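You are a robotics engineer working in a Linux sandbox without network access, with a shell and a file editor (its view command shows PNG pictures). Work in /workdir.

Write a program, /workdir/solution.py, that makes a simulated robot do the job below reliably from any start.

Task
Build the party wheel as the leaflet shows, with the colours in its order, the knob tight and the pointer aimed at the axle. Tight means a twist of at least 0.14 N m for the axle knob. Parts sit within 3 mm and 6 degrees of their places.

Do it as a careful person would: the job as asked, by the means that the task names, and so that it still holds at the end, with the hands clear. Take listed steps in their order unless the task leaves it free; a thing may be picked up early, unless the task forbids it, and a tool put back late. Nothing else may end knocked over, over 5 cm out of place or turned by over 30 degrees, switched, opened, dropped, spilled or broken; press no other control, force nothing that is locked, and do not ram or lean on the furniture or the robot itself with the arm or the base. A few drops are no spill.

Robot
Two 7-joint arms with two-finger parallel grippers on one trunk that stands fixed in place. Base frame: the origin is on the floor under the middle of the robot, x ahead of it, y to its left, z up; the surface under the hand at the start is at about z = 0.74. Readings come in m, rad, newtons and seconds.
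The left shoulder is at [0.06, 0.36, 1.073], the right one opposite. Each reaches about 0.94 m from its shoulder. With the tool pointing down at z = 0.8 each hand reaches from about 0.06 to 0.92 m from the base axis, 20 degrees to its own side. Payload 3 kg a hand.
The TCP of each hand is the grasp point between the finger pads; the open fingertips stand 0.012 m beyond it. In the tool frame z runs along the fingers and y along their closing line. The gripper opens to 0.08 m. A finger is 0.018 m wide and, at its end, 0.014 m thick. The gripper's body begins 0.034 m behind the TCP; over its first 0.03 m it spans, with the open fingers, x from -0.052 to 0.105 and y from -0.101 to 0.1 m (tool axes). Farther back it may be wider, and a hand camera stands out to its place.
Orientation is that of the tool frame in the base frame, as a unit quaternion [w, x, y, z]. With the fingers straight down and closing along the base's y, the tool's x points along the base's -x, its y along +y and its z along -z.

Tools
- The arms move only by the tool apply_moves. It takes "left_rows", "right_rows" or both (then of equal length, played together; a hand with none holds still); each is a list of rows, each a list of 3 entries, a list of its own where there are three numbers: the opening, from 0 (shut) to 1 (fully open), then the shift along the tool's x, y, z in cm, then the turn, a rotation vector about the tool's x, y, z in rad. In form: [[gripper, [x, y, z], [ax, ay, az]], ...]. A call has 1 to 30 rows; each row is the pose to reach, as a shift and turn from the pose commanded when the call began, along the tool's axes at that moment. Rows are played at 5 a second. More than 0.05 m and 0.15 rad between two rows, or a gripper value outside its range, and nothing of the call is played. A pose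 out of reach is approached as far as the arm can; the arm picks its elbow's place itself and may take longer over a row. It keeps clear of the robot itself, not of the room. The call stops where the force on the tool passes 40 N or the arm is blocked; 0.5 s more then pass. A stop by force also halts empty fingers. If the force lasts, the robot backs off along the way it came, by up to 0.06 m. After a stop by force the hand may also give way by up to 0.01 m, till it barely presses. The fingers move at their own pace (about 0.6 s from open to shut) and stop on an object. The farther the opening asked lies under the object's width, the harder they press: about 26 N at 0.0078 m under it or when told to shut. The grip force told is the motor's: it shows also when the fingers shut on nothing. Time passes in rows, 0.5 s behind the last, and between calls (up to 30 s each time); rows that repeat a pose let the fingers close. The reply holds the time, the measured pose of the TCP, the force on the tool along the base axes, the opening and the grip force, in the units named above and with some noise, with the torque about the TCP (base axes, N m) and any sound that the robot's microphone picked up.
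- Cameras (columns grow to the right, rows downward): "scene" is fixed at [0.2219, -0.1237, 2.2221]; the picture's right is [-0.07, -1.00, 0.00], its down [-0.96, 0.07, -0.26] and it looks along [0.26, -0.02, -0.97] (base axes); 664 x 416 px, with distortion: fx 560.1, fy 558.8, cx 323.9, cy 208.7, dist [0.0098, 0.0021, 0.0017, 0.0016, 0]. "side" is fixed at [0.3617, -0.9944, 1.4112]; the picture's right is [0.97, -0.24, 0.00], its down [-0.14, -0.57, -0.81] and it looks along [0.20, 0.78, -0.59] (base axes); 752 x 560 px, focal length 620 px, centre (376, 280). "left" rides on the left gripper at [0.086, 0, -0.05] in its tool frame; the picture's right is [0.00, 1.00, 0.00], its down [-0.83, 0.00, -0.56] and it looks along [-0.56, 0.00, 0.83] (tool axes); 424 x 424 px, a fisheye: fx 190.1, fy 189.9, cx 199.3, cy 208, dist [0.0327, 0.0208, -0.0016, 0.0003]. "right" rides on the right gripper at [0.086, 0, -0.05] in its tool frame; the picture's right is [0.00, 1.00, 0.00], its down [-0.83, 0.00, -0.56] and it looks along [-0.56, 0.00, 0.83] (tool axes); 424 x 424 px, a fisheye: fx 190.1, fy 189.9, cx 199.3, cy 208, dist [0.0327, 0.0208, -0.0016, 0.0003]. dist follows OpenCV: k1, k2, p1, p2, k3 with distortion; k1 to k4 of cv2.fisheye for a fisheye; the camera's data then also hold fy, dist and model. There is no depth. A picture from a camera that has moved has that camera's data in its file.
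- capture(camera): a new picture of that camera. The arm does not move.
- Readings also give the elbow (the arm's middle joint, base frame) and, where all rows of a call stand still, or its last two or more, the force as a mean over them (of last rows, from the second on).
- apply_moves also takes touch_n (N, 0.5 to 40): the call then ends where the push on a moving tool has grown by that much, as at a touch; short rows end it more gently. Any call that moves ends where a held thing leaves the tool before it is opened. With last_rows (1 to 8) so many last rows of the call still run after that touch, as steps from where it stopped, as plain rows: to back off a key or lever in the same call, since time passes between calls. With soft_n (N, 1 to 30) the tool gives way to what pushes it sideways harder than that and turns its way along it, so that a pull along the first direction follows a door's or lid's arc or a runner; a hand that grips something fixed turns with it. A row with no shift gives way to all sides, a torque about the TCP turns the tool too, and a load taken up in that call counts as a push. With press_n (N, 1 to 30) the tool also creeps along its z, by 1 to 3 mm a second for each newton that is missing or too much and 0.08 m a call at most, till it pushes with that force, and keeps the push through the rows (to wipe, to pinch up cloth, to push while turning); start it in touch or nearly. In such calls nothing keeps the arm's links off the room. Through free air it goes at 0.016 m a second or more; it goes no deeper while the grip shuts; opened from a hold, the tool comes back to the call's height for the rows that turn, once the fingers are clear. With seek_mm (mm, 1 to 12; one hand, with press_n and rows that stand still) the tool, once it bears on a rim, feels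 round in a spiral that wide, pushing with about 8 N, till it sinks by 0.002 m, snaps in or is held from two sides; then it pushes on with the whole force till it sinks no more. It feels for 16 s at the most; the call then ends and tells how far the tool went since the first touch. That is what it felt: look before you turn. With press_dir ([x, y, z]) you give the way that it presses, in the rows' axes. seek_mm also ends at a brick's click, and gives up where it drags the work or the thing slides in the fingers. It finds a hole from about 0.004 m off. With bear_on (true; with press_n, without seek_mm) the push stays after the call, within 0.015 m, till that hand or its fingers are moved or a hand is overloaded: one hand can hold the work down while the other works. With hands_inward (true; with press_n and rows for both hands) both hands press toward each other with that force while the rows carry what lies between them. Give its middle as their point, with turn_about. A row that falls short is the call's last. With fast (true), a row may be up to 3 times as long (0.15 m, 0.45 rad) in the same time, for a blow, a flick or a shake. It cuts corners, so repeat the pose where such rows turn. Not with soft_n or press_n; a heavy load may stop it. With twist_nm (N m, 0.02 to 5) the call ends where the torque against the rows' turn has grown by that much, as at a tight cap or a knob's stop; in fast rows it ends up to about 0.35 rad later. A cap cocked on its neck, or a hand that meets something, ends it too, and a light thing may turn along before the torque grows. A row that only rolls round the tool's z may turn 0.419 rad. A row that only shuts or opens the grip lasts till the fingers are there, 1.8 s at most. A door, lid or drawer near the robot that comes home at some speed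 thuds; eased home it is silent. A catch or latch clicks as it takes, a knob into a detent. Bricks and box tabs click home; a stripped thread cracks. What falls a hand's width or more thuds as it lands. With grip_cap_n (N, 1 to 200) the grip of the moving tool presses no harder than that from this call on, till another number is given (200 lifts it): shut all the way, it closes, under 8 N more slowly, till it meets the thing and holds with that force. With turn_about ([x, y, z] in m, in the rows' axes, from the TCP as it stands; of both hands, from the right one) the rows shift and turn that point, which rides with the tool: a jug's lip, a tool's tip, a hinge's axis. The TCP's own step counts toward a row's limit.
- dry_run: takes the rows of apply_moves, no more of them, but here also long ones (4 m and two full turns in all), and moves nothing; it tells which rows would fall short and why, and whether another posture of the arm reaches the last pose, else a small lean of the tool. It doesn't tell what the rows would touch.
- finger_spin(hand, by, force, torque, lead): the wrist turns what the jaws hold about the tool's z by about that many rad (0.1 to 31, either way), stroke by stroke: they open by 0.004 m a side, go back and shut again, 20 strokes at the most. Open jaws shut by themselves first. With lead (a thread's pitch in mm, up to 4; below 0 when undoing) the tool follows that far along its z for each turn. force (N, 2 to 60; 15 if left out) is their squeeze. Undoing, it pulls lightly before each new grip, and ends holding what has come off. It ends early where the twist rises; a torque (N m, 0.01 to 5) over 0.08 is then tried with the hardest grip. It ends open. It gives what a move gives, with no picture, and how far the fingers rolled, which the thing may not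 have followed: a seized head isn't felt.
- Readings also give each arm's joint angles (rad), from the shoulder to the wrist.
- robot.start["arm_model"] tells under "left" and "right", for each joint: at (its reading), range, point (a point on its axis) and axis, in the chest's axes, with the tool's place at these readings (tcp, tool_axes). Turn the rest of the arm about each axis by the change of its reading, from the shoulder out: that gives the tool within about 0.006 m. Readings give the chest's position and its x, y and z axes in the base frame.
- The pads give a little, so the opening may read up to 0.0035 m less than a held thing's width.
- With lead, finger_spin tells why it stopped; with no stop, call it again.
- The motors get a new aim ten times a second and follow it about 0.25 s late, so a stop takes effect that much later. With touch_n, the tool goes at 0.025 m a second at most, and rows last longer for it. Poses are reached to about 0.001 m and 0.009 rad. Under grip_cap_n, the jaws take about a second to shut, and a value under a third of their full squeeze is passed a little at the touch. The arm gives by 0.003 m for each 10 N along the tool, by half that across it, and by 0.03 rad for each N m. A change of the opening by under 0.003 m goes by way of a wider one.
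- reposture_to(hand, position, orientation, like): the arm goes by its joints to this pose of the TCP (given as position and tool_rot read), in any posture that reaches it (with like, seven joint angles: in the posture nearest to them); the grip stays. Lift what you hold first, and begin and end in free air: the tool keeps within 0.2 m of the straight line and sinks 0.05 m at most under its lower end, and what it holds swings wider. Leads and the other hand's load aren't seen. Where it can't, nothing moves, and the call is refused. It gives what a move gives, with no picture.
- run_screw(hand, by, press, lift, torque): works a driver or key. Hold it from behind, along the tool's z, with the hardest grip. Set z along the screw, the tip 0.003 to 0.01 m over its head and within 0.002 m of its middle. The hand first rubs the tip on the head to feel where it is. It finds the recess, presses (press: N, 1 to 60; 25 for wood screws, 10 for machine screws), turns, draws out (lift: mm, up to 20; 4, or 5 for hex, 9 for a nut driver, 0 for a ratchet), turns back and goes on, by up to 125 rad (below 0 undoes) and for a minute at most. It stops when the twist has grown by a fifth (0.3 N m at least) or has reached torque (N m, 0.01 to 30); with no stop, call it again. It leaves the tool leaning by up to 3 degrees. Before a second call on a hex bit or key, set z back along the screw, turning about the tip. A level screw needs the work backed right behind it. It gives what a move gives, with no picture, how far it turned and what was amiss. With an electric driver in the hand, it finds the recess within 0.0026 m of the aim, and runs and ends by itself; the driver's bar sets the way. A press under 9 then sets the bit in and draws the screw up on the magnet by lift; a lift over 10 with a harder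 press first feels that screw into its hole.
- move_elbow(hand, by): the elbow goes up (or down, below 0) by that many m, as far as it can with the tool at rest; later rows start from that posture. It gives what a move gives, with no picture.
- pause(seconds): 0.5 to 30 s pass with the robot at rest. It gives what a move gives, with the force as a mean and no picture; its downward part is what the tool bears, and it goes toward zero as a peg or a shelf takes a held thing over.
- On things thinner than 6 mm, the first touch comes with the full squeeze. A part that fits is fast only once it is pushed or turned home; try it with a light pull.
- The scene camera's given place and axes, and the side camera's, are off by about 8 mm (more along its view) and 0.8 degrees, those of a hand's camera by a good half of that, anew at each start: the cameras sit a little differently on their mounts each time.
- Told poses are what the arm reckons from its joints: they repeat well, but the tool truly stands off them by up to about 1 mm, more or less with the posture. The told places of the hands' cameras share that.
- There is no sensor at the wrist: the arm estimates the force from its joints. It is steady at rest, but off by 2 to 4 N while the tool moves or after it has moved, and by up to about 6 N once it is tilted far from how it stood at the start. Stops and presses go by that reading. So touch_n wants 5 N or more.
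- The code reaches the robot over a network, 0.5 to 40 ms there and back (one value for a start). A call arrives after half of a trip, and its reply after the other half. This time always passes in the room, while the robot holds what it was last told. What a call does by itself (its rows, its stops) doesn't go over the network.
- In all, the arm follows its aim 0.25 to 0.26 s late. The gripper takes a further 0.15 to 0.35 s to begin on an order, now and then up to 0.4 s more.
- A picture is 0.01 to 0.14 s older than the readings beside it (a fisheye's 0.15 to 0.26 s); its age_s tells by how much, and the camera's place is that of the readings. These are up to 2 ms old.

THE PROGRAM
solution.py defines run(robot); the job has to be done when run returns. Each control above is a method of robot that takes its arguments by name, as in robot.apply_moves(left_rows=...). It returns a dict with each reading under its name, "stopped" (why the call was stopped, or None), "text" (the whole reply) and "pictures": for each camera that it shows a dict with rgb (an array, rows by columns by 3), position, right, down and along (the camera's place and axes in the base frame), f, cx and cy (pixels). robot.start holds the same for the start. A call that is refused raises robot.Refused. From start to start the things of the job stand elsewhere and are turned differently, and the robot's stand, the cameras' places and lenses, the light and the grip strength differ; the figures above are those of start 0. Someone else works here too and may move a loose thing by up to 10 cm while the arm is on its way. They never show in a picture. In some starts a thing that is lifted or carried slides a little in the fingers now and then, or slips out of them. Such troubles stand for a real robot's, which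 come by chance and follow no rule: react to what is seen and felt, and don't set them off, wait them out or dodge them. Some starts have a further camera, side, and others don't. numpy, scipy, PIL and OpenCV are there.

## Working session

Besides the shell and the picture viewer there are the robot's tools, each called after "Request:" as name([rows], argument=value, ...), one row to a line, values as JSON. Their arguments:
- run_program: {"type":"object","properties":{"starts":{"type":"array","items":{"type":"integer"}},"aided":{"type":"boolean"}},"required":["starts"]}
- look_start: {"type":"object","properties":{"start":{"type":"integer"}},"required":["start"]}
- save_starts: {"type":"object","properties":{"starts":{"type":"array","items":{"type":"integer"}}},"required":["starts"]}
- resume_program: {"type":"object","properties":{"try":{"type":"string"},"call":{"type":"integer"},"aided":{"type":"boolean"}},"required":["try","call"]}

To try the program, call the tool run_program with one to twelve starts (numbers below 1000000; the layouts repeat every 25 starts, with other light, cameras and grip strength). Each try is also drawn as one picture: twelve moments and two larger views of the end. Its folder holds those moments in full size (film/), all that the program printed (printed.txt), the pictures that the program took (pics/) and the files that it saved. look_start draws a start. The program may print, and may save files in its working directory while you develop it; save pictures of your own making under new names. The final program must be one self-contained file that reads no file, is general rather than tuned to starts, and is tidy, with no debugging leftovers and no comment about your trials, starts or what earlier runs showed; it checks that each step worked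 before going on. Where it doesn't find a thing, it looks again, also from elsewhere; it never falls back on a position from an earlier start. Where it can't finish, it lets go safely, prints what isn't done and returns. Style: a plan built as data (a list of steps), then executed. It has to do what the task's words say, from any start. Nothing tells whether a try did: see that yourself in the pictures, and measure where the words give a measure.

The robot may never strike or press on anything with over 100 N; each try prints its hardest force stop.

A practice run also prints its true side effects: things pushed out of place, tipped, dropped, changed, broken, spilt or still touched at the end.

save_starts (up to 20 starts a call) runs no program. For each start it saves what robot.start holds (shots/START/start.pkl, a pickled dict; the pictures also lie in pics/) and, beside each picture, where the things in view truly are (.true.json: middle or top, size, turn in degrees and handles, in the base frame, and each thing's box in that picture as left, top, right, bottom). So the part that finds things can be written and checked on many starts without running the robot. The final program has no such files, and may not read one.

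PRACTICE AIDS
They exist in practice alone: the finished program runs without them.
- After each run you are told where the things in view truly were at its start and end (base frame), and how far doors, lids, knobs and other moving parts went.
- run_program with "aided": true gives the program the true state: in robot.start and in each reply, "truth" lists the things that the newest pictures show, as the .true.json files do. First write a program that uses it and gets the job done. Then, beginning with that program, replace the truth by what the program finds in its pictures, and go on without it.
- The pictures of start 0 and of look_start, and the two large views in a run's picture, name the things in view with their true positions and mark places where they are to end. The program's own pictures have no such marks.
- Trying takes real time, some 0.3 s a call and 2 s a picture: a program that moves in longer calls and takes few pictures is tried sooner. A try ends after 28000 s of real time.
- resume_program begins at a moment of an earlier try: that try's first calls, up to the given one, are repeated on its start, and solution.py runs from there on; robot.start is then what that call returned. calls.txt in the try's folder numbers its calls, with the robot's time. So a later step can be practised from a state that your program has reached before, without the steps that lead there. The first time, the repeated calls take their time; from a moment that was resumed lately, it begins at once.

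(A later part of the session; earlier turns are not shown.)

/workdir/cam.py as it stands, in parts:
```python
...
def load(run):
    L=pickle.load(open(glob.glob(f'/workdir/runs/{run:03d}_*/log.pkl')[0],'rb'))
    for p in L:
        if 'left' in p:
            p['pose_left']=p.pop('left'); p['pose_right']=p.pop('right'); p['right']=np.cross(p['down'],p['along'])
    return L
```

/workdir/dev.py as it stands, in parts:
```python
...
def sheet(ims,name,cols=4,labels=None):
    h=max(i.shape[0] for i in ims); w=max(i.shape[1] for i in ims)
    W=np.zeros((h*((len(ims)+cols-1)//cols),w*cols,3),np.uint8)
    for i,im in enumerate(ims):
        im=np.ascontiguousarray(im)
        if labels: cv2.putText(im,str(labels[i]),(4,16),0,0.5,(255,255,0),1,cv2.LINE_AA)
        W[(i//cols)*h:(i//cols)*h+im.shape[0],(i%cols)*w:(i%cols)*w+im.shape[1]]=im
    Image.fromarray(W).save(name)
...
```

Request:
run_program(starts=[110,114,116,119,120,121,122,123,124], aided=true)

```text
start 110: the program ran to its end; ended at 76 s after 43 calls; force stops 0; side effects: none; picture: runs/016_start110/film.png
truly, at the start (base frame, m): wheel plinth middle [0.484, -0.144, 0.78], turned 165.0 degrees; bearing ring middle [0.661, -0.105, 0.745], turned -73.0 degrees; wheel disc middle [0.567, 0.254, 0.758], turned -44.0 degrees; red wedge middle [0.496, -0.453, 0.751], turned -91.0 degrees; wheel peg middle [0.83, 0.212, 0.756], turned -113.0 degrees; yellow wedge middle [0.608, -0.304, 0.751], turned -11.0 degrees; wheel peg middle [0.837, 0.417, 0.756], turned 97.0 degrees; blue wedge middle [0.624, -0.402, 0.751], turned -16.0 degrees; wheel peg middle [0.799, -0.073, 0.756], turned -59.0 degrees; orange wedge middle [0.501, -0.301, 0.751], turned 9.0 degrees; wheel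 peg middle [0.734, -0.001, 0.756], turned -93.0 degrees; green wedge middle [0.734, -0.371, 0.751], turned -2.0 degrees; wheel peg middle [0.914, 0.206, 0.756], turned -27.0 degrees; purple wedge middle [0.832, -0.518, 0.751], turned -135.0 degrees; wheel peg middle [0.62, 0.087, 0.756], turned -17.0 degrees; hub washer middle [0.543, 0.049, 0.744], turned 48.0 degrees
truly, at the end (base frame, m): wheel plinth middle [0.484, -0.144, 0.78], turned 165.0 degrees; bearing ring middle [0.661, -0.105, 0.745], turned -73.0 degrees; wheel disc middle [0.567, 0.254, 0.758], turned -44.0 degrees; red wedge middle [0.496, -0.453, 0.751], turned -91.0 degrees; wheel peg middle [0.83, 0.212, 0.756], turned -113.0 degrees; yellow wedge middle [0.608, -0.304, 0.751], turned -11.0 degrees; wheel peg middle [0.837, 0.417, 0.756], turned 97.0 degrees; blue wedge middle [0.624, -0.402, 0.751], turned -16.0 degrees; wheel peg middle [0.799, -0.073, 0.756], turned -59.0 degrees; orange wedge middle [0.501, -0.301, 0.751], turned 9.0 degrees; wheel peg middle [0.734, -0.001, 0.756], turned -93.0 degrees; green wedge middle [0.734, -0.371, 0.751], turned -2.0 degrees; wheel peg middle [0.914, 0.206, 0.756], turned -27.0 degrees; purple wedge middle [0.832, -0.518, 0.751], turned -135.0 degrees; wheel peg middle [0.62, 0.087, 0.756], turned -17.0 degrees; hub washer middle [0.543, 0.049, 0.744], turned 48.0 degrees
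[-2.552  1.384  2.375  2.852 -0.757  1.599  0.389] [-0.157   0.5741  1.1898] [-2.812  1.382  2.122  2.606 -1.     1.672 -0.126] [-0.203 -0.524  1.175]
111 10:16:03

start 114: the program ran to its end; ended at 77 s after 43 calls; force stops 0; side effects: none; picture: runs/016_start114/film.png
truly, at the start (base frame, m): wheel plinth middle [0.453, 0.025, 0.78], turned 126.0 degrees; bearing ring middle [0.889, 0.35, 0.745], turned -86.0 degrees; wheel disc middle [0.534, 0.286, 0.758], turned -88.0 degrees; red wedge middle [0.691, -0.148, 0.751], turned 111.0 degrees; wheel peg middle [0.714, 0.376, 0.756], turned 121.0 degrees; yellow wedge middle [0.545, -0.191, 0.751], turned -4.0 degrees; wheel peg middle [0.66, 0.035, 0.756], turned -163.0 degrees; blue wedge middle [0.784, -0.42, 0.751], turned -42.0 degrees; wheel peg middle [0.655, -0.032, 0.756], turned 5.0 degrees; orange wedge middle [0.547, -0.315, 0.751], turned -71.0 degrees; wheel peg middle [0.692, -0.004, 0.756], turned -148.0 degrees; green wedge middle [0.643, -0.459, 0.751], turned 107.0 degrees; wheel peg middle [0.723, 0.189, 0.756], turned -11.0 degrees; purple wedge middle [0.443, -0.403, 0.751], turned -68.0 degrees; wheel peg middle [0.83, 0.198, 0.756], turned 111.0 degrees; hub washer middle [0.769, 0.108, 0.744], turned 29.0 degrees
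truly, at the end (base frame, m): wheel plinth middle [0.453, 0.025, 0.78], turned 126.0 degrees; bearing ring middle [0.889, 0.35, 0.745], turned -86.0 degrees; wheel disc middle [0.534, 0.286, 0.758], turned -88.0 degrees; red wedge middle [0.691, -0.148, 0.751], turned 111.0 degrees; wheel peg middle [0.714, 0.376, 0.756], turned 121.0 degrees; yellow wedge middle [0.545, -0.191, 0.751], turned -4.0 degrees; wheel peg middle [0.66, 0.035, 0.756], turned -163.0 degrees; blue wedge middle [0.784, -0.42, 0.751], turned -42.0 degrees; wheel peg middle [0.655, -0.032, 0.756], turned 5.0 degrees; orange wedge middle [0.547, -0.315, 0.751], turned -71.0 degrees; wheel peg middle [0.692, -0.004, 0.756], turned -148.0 degrees; green wedge middle [0.643, -0.459, 0.751], turned 107.0 degrees; wheel peg middle [0.723, 0.189, 0.756], turned -11.0 degrees; purple wedge middle [0.443, -0.403, 0.751], turned -68.0 degrees; wheel peg middle [0.83, 0.198, 0.756], turned 111.0 degrees; hub washer middle [0.769, 0.108, 0.744], turned 29.0 degrees
[-2.532  1.408  2.347  2.85  -0.782  1.611  0.398] [-0.154   0.5809  1.181 ] [-2.819  1.36   2.122  2.604 -0.99   1.655 -0.131] [-0.202  -0.5219  1.181 ]
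99 10:17:21

start 116: the program ran to its end; ended at 75 s after 43 calls; force stops 0; side effects: none; picture: runs/016_start116/film.png
truly, at the start (base frame, m): wheel plinth middle [0.538, -0.184, 0.78], turned -25.0 degrees; bearing ring middle [0.772, -0.074, 0.745], turned -55.0 degrees; wheel disc middle [0.549, 0.148, 0.758], turned -92.0 degrees; red wedge middle [0.609, -0.409, 0.751], turned -91.0 degrees; wheel peg middle [0.828, -0.049, 0.756], turned -96.0 degrees; yellow wedge middle [0.748, -0.664, 0.751], turned -18.0 degrees; wheel peg middle [0.659, -0.03, 0.756], turned -27.0 degrees; blue wedge middle [0.493, -0.403, 0.751], turned -53.0 degrees; wheel peg middle [0.65, 0.28, 0.756], turned 3.0 degrees; orange wedge middle [0.645, -0.654, 0.751], turned 93.0 degrees; wheel peg middle [0.753, 0.243, 0.756], turned 84.0 degrees; green wedge middle [0.637, -0.549, 0.751], turned 100.0 degrees; wheel peg middle [0.866, 0.193, 0.756], turned -131.0 degrees; purple wedge middle [0.5, -0.607, 0.751], turned 12.0 degrees; wheel peg middle [0.826, 0.011, 0.756], turned -81.0 degrees; hub washer middle [0.574, -0.023, 0.744], turned 134.0 degrees
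truly, at the end (base frame, m): wheel plinth middle [0.538, -0.184, 0.78], turned -25.0 degrees; bearing ring middle [0.772, -0.074, 0.745], turned -55.0 degrees; wheel disc middle [0.549, 0.148, 0.758], turned -92.0 degrees; red wedge middle [0.609, -0.409, 0.751], turned -91.0 degrees; wheel peg middle [0.828, -0.049, 0.756], turned -96.0 degrees; yellow wedge middle [0.748, -0.664, 0.751], turned -18.0 degrees; wheel peg middle [0.659, -0.03, 0.756], turned -27.0 degrees; blue wedge middle [0.493, -0.403, 0.751], turned -53.0 degrees; wheel peg middle [0.65, 0.28, 0.756], turned 3.0 degrees; orange wedge middle [0.645, -0.654, 0.751], turned 93.0 degrees; wheel peg middle [0.753, 0.243, 0.756], turned 84.0 degrees; green wedge middle [0.637, -0.549, 0.751], turned 100.0 degrees; wheel peg middle [0.866, 0.193, 0.756], turned -131.0 degrees; purple wedge middle [0.5, -0.607, 0.751], turned 12.0 degrees; wheel peg middle [0.826, 0.011, 0.756], turned -81.0 degrees; hub washer middle [0.574, -0.023, 0.744], turned 134.0 degrees
stopped in row 9 (left hand): the arm was blocked; the commanded pose is now the measured one
[-2.108  0.878  2.372  2.815 -0.635  1.131 -0.588] [0.004  0.5658 1.321 ] [-2.803  1.396  2.124  2.609 -1.005  1.689 -0.105] [-0.2029 -0.527   1.1711]
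99 10:16:51

start 119: the program ran to its end; ended at 80 s after 43 calls; force stops 0; side effects: none; picture: runs/016_start119/film.png
truly, at the start (base frame, m): wheel plinth middle [0.442, -0.126, 0.78], turned -148.0 degrees; bearing ring middle [0.629, -0.01, 0.745], turned -51.0 degrees; wheel disc middle [0.497, 0.242, 0.758], turned 79.0 degrees; red wedge middle [0.671, -0.293, 0.751], turned -163.0 degrees; wheel peg middle [0.705, -0.004, 0.756], turned -70.0 degrees; yellow wedge middle [0.578, -0.31, 0.751], turned -90.0 degrees; wheel peg middle [0.783, -0.012, 0.756], turned 141.0 degrees; blue wedge middle [0.818, -0.536, 0.751], turned 166.0 degrees; wheel peg middle [0.682, 0.103, 0.756], turned -145.0 degrees; orange wedge middle [0.798, -0.33, 0.751], turned -30.0 degrees; wheel peg middle [0.551, 0.054, 0.756], turned 100.0 degrees; green wedge middle [0.402, -0.462, 0.751], turned -41.0 degrees; wheel peg middle [0.622, -0.065, 0.756], turned 10.0 degrees; purple wedge middle [0.554, -0.496, 0.751], turned -13.0 degrees; wheel peg middle [0.486, 0.048, 0.756], turned -95.0 degrees; hub washer middle [0.504, -0.353, 0.744], turned 86.0 degrees
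truly, at the end (base frame, m): wheel plinth middle [0.442, -0.126, 0.78], turned -148.0 degrees; bearing ring middle [0.629, -0.01, 0.745], turned -51.0 degrees; wheel disc middle [0.497, 0.242, 0.758], turned 79.0 degrees; red wedge middle [0.671, -0.293, 0.751], turned -163.0 degrees; wheel peg middle [0.705, -0.004, 0.756], turned -70.0 degrees; yellow wedge middle [0.578, -0.31, 0.751], turned -90.0 degrees; wheel peg middle [0.783, -0.012, 0.756], turned 141.0 degrees; blue wedge middle [0.818, -0.536, 0.751], turned 166.0 degrees; wheel peg middle [0.682, 0.103, 0.756], turned -145.0 degrees; orange wedge middle [0.798, -0.33, 0.751], turned -30.0 degrees; wheel peg middle [0.551, 0.054, 0.756], turned 100.0 degrees; green wedge middle [0.402, -0.462, 0.751], turned -41.0 degrees; wheel peg middle [0.622, -0.065, 0.756], turned 10.0 degrees; purple wedge middle [0.554, -0.496, 0.751], turned -13.0 degrees; wheel peg middle [0.486, 0.048, 0.756], turned -95.0 degrees; hub washer middle [0.504, -0.353, 0.744], turned 86.0 degrees
[-2.532  1.401  2.351  2.848 -0.778  1.607  0.396] [-0.1539  0.5809  1.1838] [-2.808  1.388  2.121  2.608 -1.004  1.677 -0.124] [-0.2028 -0.5251  1.1731]
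103 10:16:51

start 120: the program ran to its end; ended at 76 s after 43 calls; force stops 0; side effects: none; picture: runs/016_start120/film.png
truly, at the start (base frame, m): wheel plinth middle [0.477, -0.223, 0.78], turned -32.0 degrees; bearing ring middle [0.743, -0.162, 0.745], turned -156.0 degrees; wheel disc middle [0.591, 0.184, 0.758], turned -85.0 degrees; red wedge middle [0.789, -0.495, 0.751], turned -58.0 degrees; wheel peg middle [0.721, 0.132, 0.756], turned 3.0 degrees; yellow wedge middle [0.659, -0.452, 0.751], turned -114.0 degrees; wheel peg middle [0.836, 0.101, 0.756], turned 59.0 degrees; blue wedge middle [0.666, -0.673, 0.751], turned 101.0 degrees; wheel peg middle [0.666, -0.101, 0.756], turned 40.0 degrees; orange wedge middle [0.423, -0.482, 0.751], turned -170.0 degrees; wheel peg middle [0.855, 0.319, 0.756], turned 104.0 degrees; green wedge middle [0.78, -0.608, 0.751], turned -161.0 degrees; wheel peg middle [0.748, 0.173, 0.756], turned -68.0 degrees; purple wedge middle [0.554, -0.556, 0.751], turned -170.0 degrees; wheel peg middle [0.752, -0.302, 0.756], turned 106.0 degrees; hub washer middle [0.589, -0.016, 0.744], turned 100.0 degrees
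truly, at the end (base frame, m): wheel plinth middle [0.477, -0.223, 0.78], turned -32.0 degrees; bearing ring middle [0.743, -0.162, 0.745], turned -156.0 degrees; wheel disc middle [0.591, 0.184, 0.758], turned -85.0 degrees; red wedge middle [0.789, -0.495, 0.751], turned -58.0 degrees; wheel peg middle [0.721, 0.132, 0.756], turned 3.0 degrees; yellow wedge middle [0.659, -0.452, 0.751], turned -114.0 degrees; wheel peg middle [0.836, 0.101, 0.756], turned 59.0 degrees; blue wedge middle [0.666, -0.673, 0.751], turned 101.0 degrees; wheel peg middle [0.666, -0.101, 0.756], turned 40.0 degrees; orange wedge middle [0.423, -0.482, 0.751], turned -170.0 degrees; wheel peg middle [0.855, 0.319, 0.756], turned 104.0 degrees; green wedge middle [0.78, -0.608, 0.751], turned -161.0 degrees; wheel peg middle [0.748, 0.173, 0.756], turned -68.0 degrees; purple wedge middle [0.554, -0.556, 0.751], turned -170.0 degrees; wheel peg middle [0.752, -0.302, 0.756], turned 106.0 degrees; hub washer middle [0.589, -0.016, 0.744], turned 100.0 degrees
[-2.529  1.414  2.346  2.852 -0.782  1.616  0.407] [-0.1538  0.5831  1.179 ] [-1.37  -0.658  0.365  2.707  0.246  1.07  -1.192] [ 0.0632 -0.2248  1.37  ]
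111 10:16:03

start 121: the program ran to its end; ended at 76 s after 43 calls; force stops 0; side effects: none; picture: runs/016_start121/film.png
truly, at the start (base frame, m): wheel plinth middle [0.592, -0.024, 0.78], turned 98.0 degrees; bearing ring middle [0.869, 0.059, 0.745], turned 26.0 degrees; wheel disc middle [0.556, 0.32, 0.758], turned -155.0 degrees; red wedge middle [0.671, -0.312, 0.751], turned 154.0 degrees; wheel peg middle [0.765, 0.22, 0.756], turned 7.0 degrees; yellow wedge middle [0.551, -0.55, 0.751], turned -114.0 degrees; wheel peg middle [0.782, 0.054, 0.756], turned 69.0 degrees; blue wedge middle [0.851, -0.411, 0.751], turned 63.0 degrees; wheel peg middle [0.715, 0.11, 0.756], turned -29.0 degrees; orange wedge middle [0.522, -0.393, 0.751], turned 77.0 degrees; wheel peg middle [0.938, 0.31, 0.756], turned 173.0 degrees; green wedge middle [0.684, -0.472, 0.751], turned -36.0 degrees; wheel peg middle [0.719, 0.013, 0.756], turned -66.0 degrees; purple wedge middle [0.495, -0.21, 0.751], turned 12.0 degrees; wheel peg middle [0.722, 0.231, 0.756], turned 139.0 degrees; hub washer middle [0.772, 0.117, 0.744], turned 5.0 degrees
truly, at the end (base frame, m): wheel plinth middle [0.592, -0.024, 0.78], turned 98.0 degrees; bearing ring middle [0.869, 0.059, 0.745], turned 26.0 degrees; wheel disc middle [0.556, 0.32, 0.758], turned -155.0 degrees; red wedge middle [0.671, -0.312, 0.751], turned 154.0 degrees; wheel peg middle [0.765, 0.22, 0.756], turned 7.0 degrees; yellow wedge middle [0.551, -0.55, 0.751], turned -114.0 degrees; wheel peg middle [0.782, 0.054, 0.756], turned 69.0 degrees; blue wedge middle [0.851, -0.411, 0.751], turned 63.0 degrees; wheel peg middle [0.715, 0.11, 0.756], turned -29.0 degrees; orange wedge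 middle [0.522, -0.393, 0.751], turned 77.0 degrees; wheel peg middle [0.938, 0.31, 0.756], turned 173.0 degrees; green wedge middle [0.684, -0.472, 0.751], turned -36.0 degrees; wheel peg middle [0.719, 0.013, 0.756], turned -66.0 degrees; purple wedge middle [0.495, -0.21, 0.751], turned 12.0 degrees; wheel peg middle [0.722, 0.231, 0.756], turned 139.0 degrees; hub washer middle [0.772, 0.117, 0.744], turned 5.0 degrees
[-2.532  1.403  2.356  2.852 -0.775  1.614  0.407] [-0.154   0.5801  1.1829] [-2.812  1.377  2.119  2.606 -0.998  1.672 -0.119] [-0.2029 -0.524   1.1759]
112 10:16:02

start 122: the program ran to its end; ended at 80 s after 43 calls; force stops 0; side effects: none; picture: runs/016_start122/film.png
truly, at the start (base frame, m): wheel plinth middle [0.573, -0.116, 0.78], turned -149.0 degrees; bearing ring middle [0.852, -0.047, 0.745], turned -133.0 degrees; wheel disc middle [0.604, 0.314, 0.758], turned -112.0 degrees; red wedge middle [0.795, -0.511, 0.751], turned -88.0 degrees; wheel peg middle [0.699, 0.071, 0.756], turned 90.0 degrees; yellow wedge middle [0.516, -0.372, 0.751], turned -100.0 degrees; wheel peg middle [0.491, 0.07, 0.756], turned -28.0 degrees; blue wedge middle [0.717, -0.343, 0.751], turned -127.0 degrees; wheel peg middle [0.737, 0.038, 0.756], turned 159.0 degrees; orange wedge middle [0.824, -0.283, 0.751], turned 12.0 degrees; wheel peg middle [0.899, 0.249, 0.756], turned -136.0 degrees; green wedge middle [0.668, -0.562, 0.751], turned 24.0 degrees; wheel peg middle [0.775, 0.082, 0.756], turned -16.0 degrees; purple wedge middle [0.479, -0.521, 0.751], turned 136.0 degrees; wheel peg middle [0.654, 0.157, 0.756], turned -132.0 degrees; hub washer middle [0.619, 0.079, 0.744], turned 128.0 degrees
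truly, at the end (base frame, m): wheel plinth middle [0.573, -0.116, 0.78], turned -149.0 degrees; bearing ring middle [0.852, -0.047, 0.745], turned -133.0 degrees; wheel disc middle [0.604, 0.314, 0.758], turned -112.0 degrees; red wedge middle [0.795, -0.511, 0.751], turned -88.0 degrees; wheel peg middle [0.699, 0.071, 0.756], turned 90.0 degrees; yellow wedge middle [0.516, -0.372, 0.751], turned -100.0 degrees; wheel peg middle [0.491, 0.07, 0.756], turned -28.0 degrees; blue wedge middle [0.717, -0.343, 0.751], turned -127.0 degrees; wheel peg middle [0.737, 0.038, 0.756], turned 159.0 degrees; orange wedge middle [0.824, -0.283, 0.751], turned 12.0 degrees; wheel peg middle [0.899, 0.249, 0.756], turned -136.0 degrees; green wedge middle [0.668, -0.562, 0.751], turned 24.0 degrees; wheel peg middle [0.775, 0.082, 0.756], turned -16.0 degrees; purple wedge middle [0.479, -0.521, 0.751], turned 136.0 degrees; wheel peg middle [0.654, 0.157, 0.756], turned -132.0 degrees; hub washer middle [0.619, 0.079, 0.744], turned 128.0 degrees
[-2.543  1.389  2.368  2.85  -0.763  1.606  0.398] [-0.1549  0.577   1.188 ] [-2.817  1.367  2.122  2.608 -0.993  1.656 -0.133] [-0.202  -0.5229  1.1791]
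114 10:15:59

start 123: the program ran to its end; ended at 76 s after 43 calls; force stops 0; side effects: none; picture: runs/016_start123/film.png
truly, at the start (base frame, m): wheel plinth middle [0.606, -0.205, 0.78], turned -89.0 degrees; bearing ring middle [0.817, -0.263, 0.745], turned -123.0 degrees; wheel disc middle [0.651, 0.103, 0.758], turned -178.0 degrees; red wedge middle [0.494, -0.589, 0.751], turned 160.0 degrees; wheel peg middle [0.715, -0.091, 0.756], turned 116.0 degrees; yellow wedge middle [0.527, -0.403, 0.751], turned -37.0 degrees; wheel peg middle [0.786, 0.054, 0.756], turned 138.0 degrees; blue wedge middle [0.647, -0.41, 0.751], turned -141.0 degrees; wheel peg middle [0.894, 0.241, 0.756], turned -177.0 degrees; orange wedge middle [0.575, -0.775, 0.751], turned -169.0 degrees; wheel peg middle [0.809, -0.081, 0.756], turned 7.0 degrees; green wedge middle [0.728, -0.579, 0.751], turned -107.0 degrees; wheel peg middle [0.885, -0.175, 0.756], turned -108.0 degrees; purple wedge middle [0.611, -0.558, 0.751], turned -122.0 degrees; wheel peg middle [0.562, -0.048, 0.756], turned -9.0 degrees; hub washer middle [0.733, -0.183, 0.744], turned 172.0 degrees
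truly, at the end (base frame, m): wheel plinth middle [0.606, -0.205, 0.78], turned -89.0 degrees; bearing ring middle [0.817, -0.263, 0.745], turned -123.0 degrees; wheel disc middle [0.651, 0.103, 0.758], turned -178.0 degrees; red wedge middle [0.494, -0.589, 0.751], turned 160.0 degrees; wheel peg middle [0.715, -0.091, 0.756], turned 116.0 degrees; yellow wedge middle [0.527, -0.403, 0.751], turned -37.0 degrees; wheel peg middle [0.786, 0.054, 0.756], turned 138.0 degrees; blue wedge middle [0.647, -0.41, 0.751], turned -141.0 degrees; wheel peg middle [0.894, 0.241, 0.756], turned -177.0 degrees; orange wedge middle [0.575, -0.775, 0.751], turned -169.0 degrees; wheel peg middle [0.809, -0.081, 0.756], turned 7.0 degrees; green wedge middle [0.728, -0.579, 0.751], turned -107.0 degrees; wheel peg middle [0.885, -0.175, 0.756], turned -108.0 degrees; purple wedge middle [0.611, -0.558, 0.751], turned -122.0 degrees; wheel peg middle [0.562, -0.048, 0.756], turned -9.0 degrees; hub washer middle [0.733, -0.183, 0.744], turned 172.0 degrees
[-0.946 -1.131  0.534  2.89   0.487  1.356 -0.812] [-0.0559  0.1279  1.2721] [-2.808  1.386  2.122  2.606 -1.002  1.679 -0.112] [-0.2031 -0.5261  1.1741]
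100 10:16:49

start 124: the program ran to its end; ended at 76 s after 43 calls; force stops 0; side effects: none; picture: runs/016_start124/film.png
truly, at the start (base frame, m): wheel plinth middle [0.465, -0.097, 0.78], turned 102.0 degrees; bearing ring middle [0.922, 0.181, 0.745], turned 126.0 degrees; wheel disc middle [0.548, 0.176, 0.758], turned -176.0 degrees; red wedge middle [0.942, -0.352, 0.751], turned 176.0 degrees; wheel peg middle [0.625, 0.413, 0.756], turned -16.0 degrees; yellow wedge middle [0.643, -0.065, 0.751], turned -100.0 degrees; wheel peg middle [0.674, 0.336, 0.756], turned 176.0 degrees; blue wedge middle [0.675, -0.349, 0.751], turned -67.0 degrees; wheel peg middle [0.711, -0.119, 0.756], turned -120.0 degrees; orange wedge middle [0.568, -0.409, 0.751], turned -104.0 degrees; wheel peg middle [0.743, -0.094, 0.756], turned -20.0 degrees; green wedge middle [0.883, -0.494, 0.751], turned -53.0 degrees; wheel peg middle [0.744, 0.042, 0.756], turned -63.0 degrees; purple wedge middle [0.59, -0.658, 0.751], turned 101.0 degrees; wheel peg middle [0.684, -0.168, 0.756], turned -109.0 degrees; hub washer middle [0.607, -0.182, 0.744], turned 15.0 degrees
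truly, at the end (base frame, m): wheel plinth middle [0.465, -0.097, 0.78], turned 102.0 degrees; bearing ring middle [0.922, 0.181, 0.745], turned 126.0 degrees; wheel disc middle [0.548, 0.176, 0.758], turned -176.0 degrees; red wedge middle [0.942, -0.352, 0.751], turned 176.0 degrees; wheel peg middle [0.625, 0.413, 0.756], turned -16.0 degrees; yellow wedge middle [0.643, -0.065, 0.751], turned -100.0 degrees; wheel peg middle [0.674, 0.336, 0.756], turned 176.0 degrees; blue wedge middle [0.675, -0.349, 0.751], turned -67.0 degrees; wheel peg middle [0.711, -0.119, 0.756], turned -120.0 degrees; orange wedge middle [0.568, -0.409, 0.751], turned -104.0 degrees; wheel peg middle [0.743, -0.094, 0.756], turned -20.0 degrees; green wedge middle [0.883, -0.494, 0.751], turned -53.0 degrees; wheel peg middle [0.744, 0.042, 0.756], turned -63.0 degrees; purple wedge middle [0.59, -0.658, 0.751], turned 101.0 degrees; wheel peg middle [0.684, -0.168, 0.756], turned -109.0 degrees; hub washer middle [0.607, -0.182, 0.744], turned 15.0 degrees
[-2.531  1.393  2.356  2.847 -0.77   1.611  0.4  ] [-0.1529  0.5798  1.186 ] [-2.817  1.375  2.119  2.609 -1.     1.663 -0.127] [-0.2039 -0.5231  1.1771]
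104 10:16:40
```

```bash
cd /workdir && cat >> dev.py <<'EOF'
def log(s): return pickle.load(open(glob.glob(f'/workdir/runs/01[4-6]_start{s}/log.pkl')[0],'rb'))
EOF
python -c "
from dev import *
L=log(113); sheet([p['rgb'] for p in L[:12]],'v/a.png',4)
"
```

```text
(no output)
```

View /workdir/v/a.png

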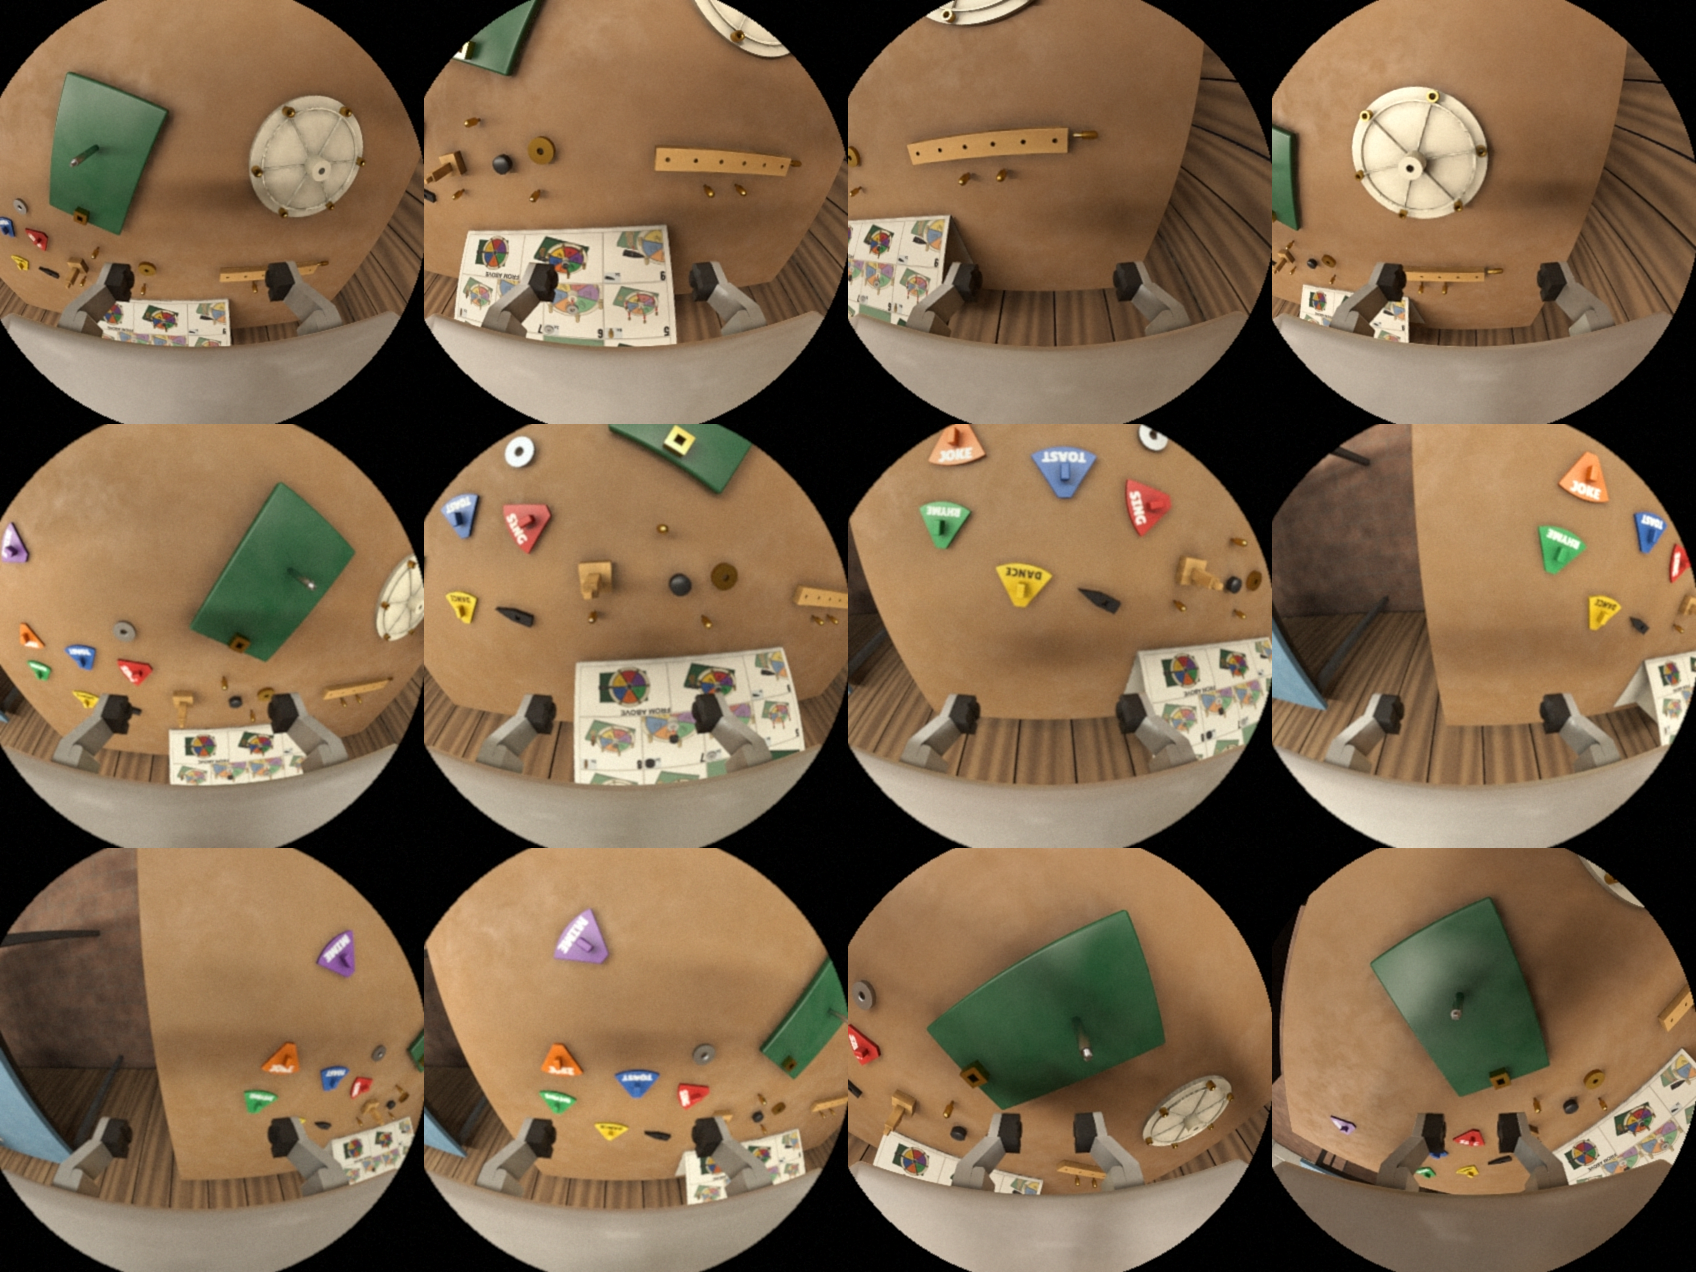

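```bash
cd /workdir; cat src/a_geom.py src/a_hand.py src/a_parts.py
```

```text
import itertools
from dataclasses import dataclass, field

import cv2
import numpy as np
from scipy import ndimage
from scipy.optimize import linear_sum_assignment
from scipy.spatial import ConvexHull
from scipy.spatial.transform import Rotation

MM = 0.001
UP = np.array([0.0, 0.0, 1.0])


# ---------------------------------------------------------------- poses

def pose(position=(0, 0, 0), turn=(0, 0, 0)):
    """A 4 x 4 pose from a position and a rotation vector."""
    T = np.eye(4)
    T[:3, :3] = cv2.Rodrigues(np.asarray(turn, float))[0]
    T[:3, 3] = position
    return T


def shift(x=0.0, y=0.0, z=0.0):
    return pose((x, y, z))


def spin(angle):
    return pose(turn=(0, 0, angle))


def pitch(angle):
    return pose(turn=(0, angle, 0))


def inv(T):
    return np.linalg.inv(T)


def moved(T, points):
    return np.asarray(points) @ T[:3, :3].T + T[:3, 3]


def turn_of(T):
    return Rotation.from_matrix(T[:3, :3]).as_rotvec()


def yaw_of(T):
    return float(np.arctan2(T[1, 0], T[0, 0]))


def tilt_of(T):
    return float(np.arccos(np.clip(T[2, 2], -1, 1)))


def wrap(angle, period=2 * np.pi):
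    return (angle + period / 2) % period - period / 2


def unit(v):
    return v / (np.linalg.norm(v, axis=-1, keepdims=True) + 1e-12)


def apart(A, B):
    """The distance between two poses as seen from above."""
    return float(np.linalg.norm(A[:2, 3] - B[:2, 3]))


# ---------------------------------------------------------------- shapes

def along_edges(starts, ends, spacing):
    """Evenly spaced points on segments, with the index of each point's segment."""
    counts = np.maximum(1, np.round(np.linalg.norm(ends - starts, axis=1) / spacing)).astype(int)
    index = np.repeat(np.arange(len(counts)), counts)
    share = np.concatenate([(np.arange(n) + 0.5) / n for n in counts])
    return starts[index] + share[:, None] * (ends - starts)[index], index


class Solid:
    """A convex body, given by its corners in mm."""

    def __init__(self, corners, weight=1.0, creases=0.5):
        corners = np.asarray(corners, float) * MM
        hull = ConvexHull(corners)
        self.corners = corners[hull.vertices]
        self.planes = hull.equations[np.unique(hull.equations.round(5), axis=0, return_index=True)[1]]
        self.weight, self.creases = weight, creases
        self.middle = self.corners.mean(0)
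        self.radius = np.linalg.norm(self.corners - self.middle, axis=1).max()
        face, k = np.nonzero(hull.neighbors > np.arange(len(hull.neighbors))[:, None])
        one, other = hull.equations[face, :3], hull.equations[hull.neighbors[face, k], :3]
        bent = (one * other).sum(1) < 1 - 1e-6
        self.edges = (corners[hull.simplices[face, (k + 1) % 3]][bent],
                      corners[hull.simplices[face, (k + 2) % 3]][bent], one[bent], other[bent])

    def hides(self, points, eye):
        """Which of the points lie behind this body, seen from the eye."""
        rays = eye - points
        near = np.linalg.norm(np.cross(self.middle - points, unit(rays)), axis=1) < self.radius
        height = points[near] @ self.planes[:, :3].T + self.planes[:, 3] + 0.15 * MM
        rate = rays[near] @ self.planes[:, :3].T + 1e-12
        enter = np.where(rate < 0, -height / rate, 0).max(1, initial=0)
        leave = np.where(rate > 0, -height / rate, 1).min(1, initial=1)
        near[near] = enter < leave
        return near

    def distance(self, points):
        """A lower bound of the points' distance from the body, negative inside it."""
        return (points @ self.planes[:, :3].T + self.planes[:, 3]).max(-1)


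def circle(radius, sides=32, at=(0, 0)):
    angles = np.arange(sides) * 2 * np.pi / sides
    return np.c_[np.cos(angles), np.sin(angles)] * radius + at


def oblong(length, width, at=(0, 0)):
    return np.array([(1, 1), (-1, 1), (-1, -1), (1, -1)]) * (length / 2, width / 2) + at


def level(outline, z):
    return np.c_[outline, np.full(len(outline), z)]


def prism(outline, low, high, **kind):
    return Solid(np.r_[level(outline, low), level(outline, high)], **kind)


def lathe(profile, at=(0, 0), sides=32, **kind):
    return Solid(np.concatenate([level(circle(r, sides, at), z) for r, z in profile]), **kind)


class Model:
    """Convex bodies, and closed lines (such as the rims of holes) on their upper faces."""

    def __init__(self, solids, lines=(), spacing=1.0):
        self.solids = solids
        self.corners = np.concatenate([s.corners for s in solids])
        groups = [(*s.edges, s.weight, s.creases) for s in solids]
        for line in lines:
            up = np.tile(UP, (len(line), 1))
            groups.append((line * MM, np.roll(line, 1, 0) * MM, up, up, 1.0, None))
        columns = []
        for starts, ends, one, other, weight, creases in groups:
            points, i = along_edges(starts, ends, spacing * MM)
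            sharp = np.ones(len(i)) if creases is None else ((one * other).sum(1)[i] < 0.75) * creases
            columns.append((points, unit(ends - starts)[i], one[i], other[i],
                            np.full(len(i), weight), sharp * weight))
        (self.points, self.tangents, self.one, self.other,
         self.rim_weight, self.crease_weight) = map(np.concatenate, zip(*columns))

    def hides(self, points, eye):
        return np.any([s.hides(points, eye) for s in self.solids], axis=0)

    def distance(self, points):
        return np.min([s.distance(points) for s in self.solids], axis=0)

    def outline(self, eye, most):
        """Points on the edges that show from the eye, their tangents and their weights."""
        rays = eye - self.points
        one, other = (self.one * rays).sum(1) > 0, (self.other * rays).sum(1) > 0
        weight = np.where(one != other, self.rim_weight, (one & other) * self.crease_weight)
        i = np.flatnonzero(weight)
        i = i[np.random.default_rng(0).permutation(len(i))[:2 * most]]
        i = i[~self.hides(self.points[i], eye)][:most]
        return self.points[i], self.tangents[i], weight[i]


# ---------------------------------------------------------------- the hand

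def slab(side_view, half_depth, **kind):
    """A body of the hand from its (y, z) outline in the tool frame."""
    return Solid([(x, y, z) for x in (-half_depth, half_depth) for y, z in side_view], **kind)


NOMINAL_MOUNT = shift(0.086, 0, -0.0513) @ pitch(-0.5974) @ spin(np.pi / 2)
FINGER = Model([slab([(0, 9.2), (8.8, 9.2), (0, -6.3), (8.8, -6.3)], 8.75, creases=0),
                slab([(8.8, 9.2), (13.8, 9.2), (8.8, -6.3), (13.8, -6.3)], 8.75, creases=0),
                slab([(7.3, -6.3), (15, -6.3), (17.3, -22), (25.3, -22)], 8.75, creases=0),
                slab([(11.5, -22.5), (25.3, -22.5), (11.5, -33), (25.3, -33)], 8.75, weight=0)], spacing=0.6)


def finger_poses(width):
    return [np.diag([1, side, 1, 1.0]) @ shift(y=width / 2) for side in (1, -1)]


# ---------------------------------------------------------------- the parts (mm, z up from each one's foot)

def rounded_board(length, width, height, radius):
    rings = []
    for angle in np.radians([0, 30, 60, 90]):
        bulge, rise = radius * np.cos(angle), radius * np.sin(angle)
        outline = (oblong(length - 2 * radius, width - 2 * radius)[:, None] + circle(bulge, 12)).reshape(-1, 2)
        rings += [level(outline, radius - rise), level(outline, height - radius + rise)]
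    return Solid(np.concatenate(rings).round(6), weight=0.6)


SIXTHS = [spin(k * np.pi / 3) for k in range(6)]
AXLE_X, SOCKET_X, BUSH_RADIUS, POCKET_RADIUS = -30.6, 96.2, 91.7, 48.5
BUSHES = circle(BUSH_RADIUS, 6)
WEDGE_ARC = np.radians(np.linspace(-28, 28, 9))

PLINTH = Model([rounded_board(229.6, 148.8, 18, 3), prism(oblong(24.1, 24.1, (SOCKET_X, 0)), 18, 32, creases=1),
                lathe([(4.8, 18), (4.8, 72)], (AXLE_X, 0), 16, weight=0.5),
                lathe([(3, 72), (3, 80)], (AXLE_X, 0), 16, weight=0.5)],
               [level(oblong(10.3, 10.3, (SOCKET_X, 0)), 32)], spacing=1.5)
RING = Model([lathe([(19.9, 0), (19.9, 10)], creases=1)], [level(circle(5.25), 10)])
DISC = Model([lathe([(99.8, 0), (99.8, 9)], sides=96, creases=0.3), lathe([(16, 9), (16, 36)], creases=0.7),
              *[lathe([(6.8, 9), (6.8, 21)], at, 16, creases=0.7) for at in BUSHES]],
             [level(circle(5.2), 36), *[level(circle(4, 16, at), 21) for at in BUSHES]], spacing=2)
WEDGE = Model([prism(np.r_[np.c_[78.8 * np.cos(WEDGE_ARC) - POCKET_RADIUS, 78.8 * np.sin(WEDGE_ARC)],
                           [(-30.3, 7.7), (-30.3, -7.7)]], 0, 7),
               prism(oblong(18.3, 8.8, (-2, 0)), 7, 21.7, weight=0.6, creases=0.7)])
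PEG = Model([lathe([(5.8, 11), (5.8, 27), (5, 30), (2.9, 32), (0.2, 32.7)], sides=16, creases=0),
             lathe([(2.8, 0), (2.8, 11)], sides=12, creases=0)], spacing=0.7)
WASHER = Model([lathe([(19, 0), (19, 8)], creases=1)], [level(circle(5.4), 8)])
KNOB = Model([lathe([(14.7, 4), (14.7, 17.2), (11, 19.6), (5, 21.3)], creases=0),
              lathe([(7, 0), (7, 4)], weight=0)])
POST = Model([prism(oblong(15.4, 15.4), 12, 58, creases=1), prism(oblong(7.8, 7.8), 58, 70, creases=1),
              prism(oblong(9.8, 9.8), 0, 12, creases=1)])
STAND = Model([prism(oblong(40.1, 40.1), 0, 17.4, creases=1)])
POINTER = Model([prism(np.array([(-23, 10), (-23, -10), (8.3, 10), (8.3, -10), (45.4, 0)]), 0, 10, creases=0.2)],
                [level(oblong(8.3, 8.3), 10)])
```

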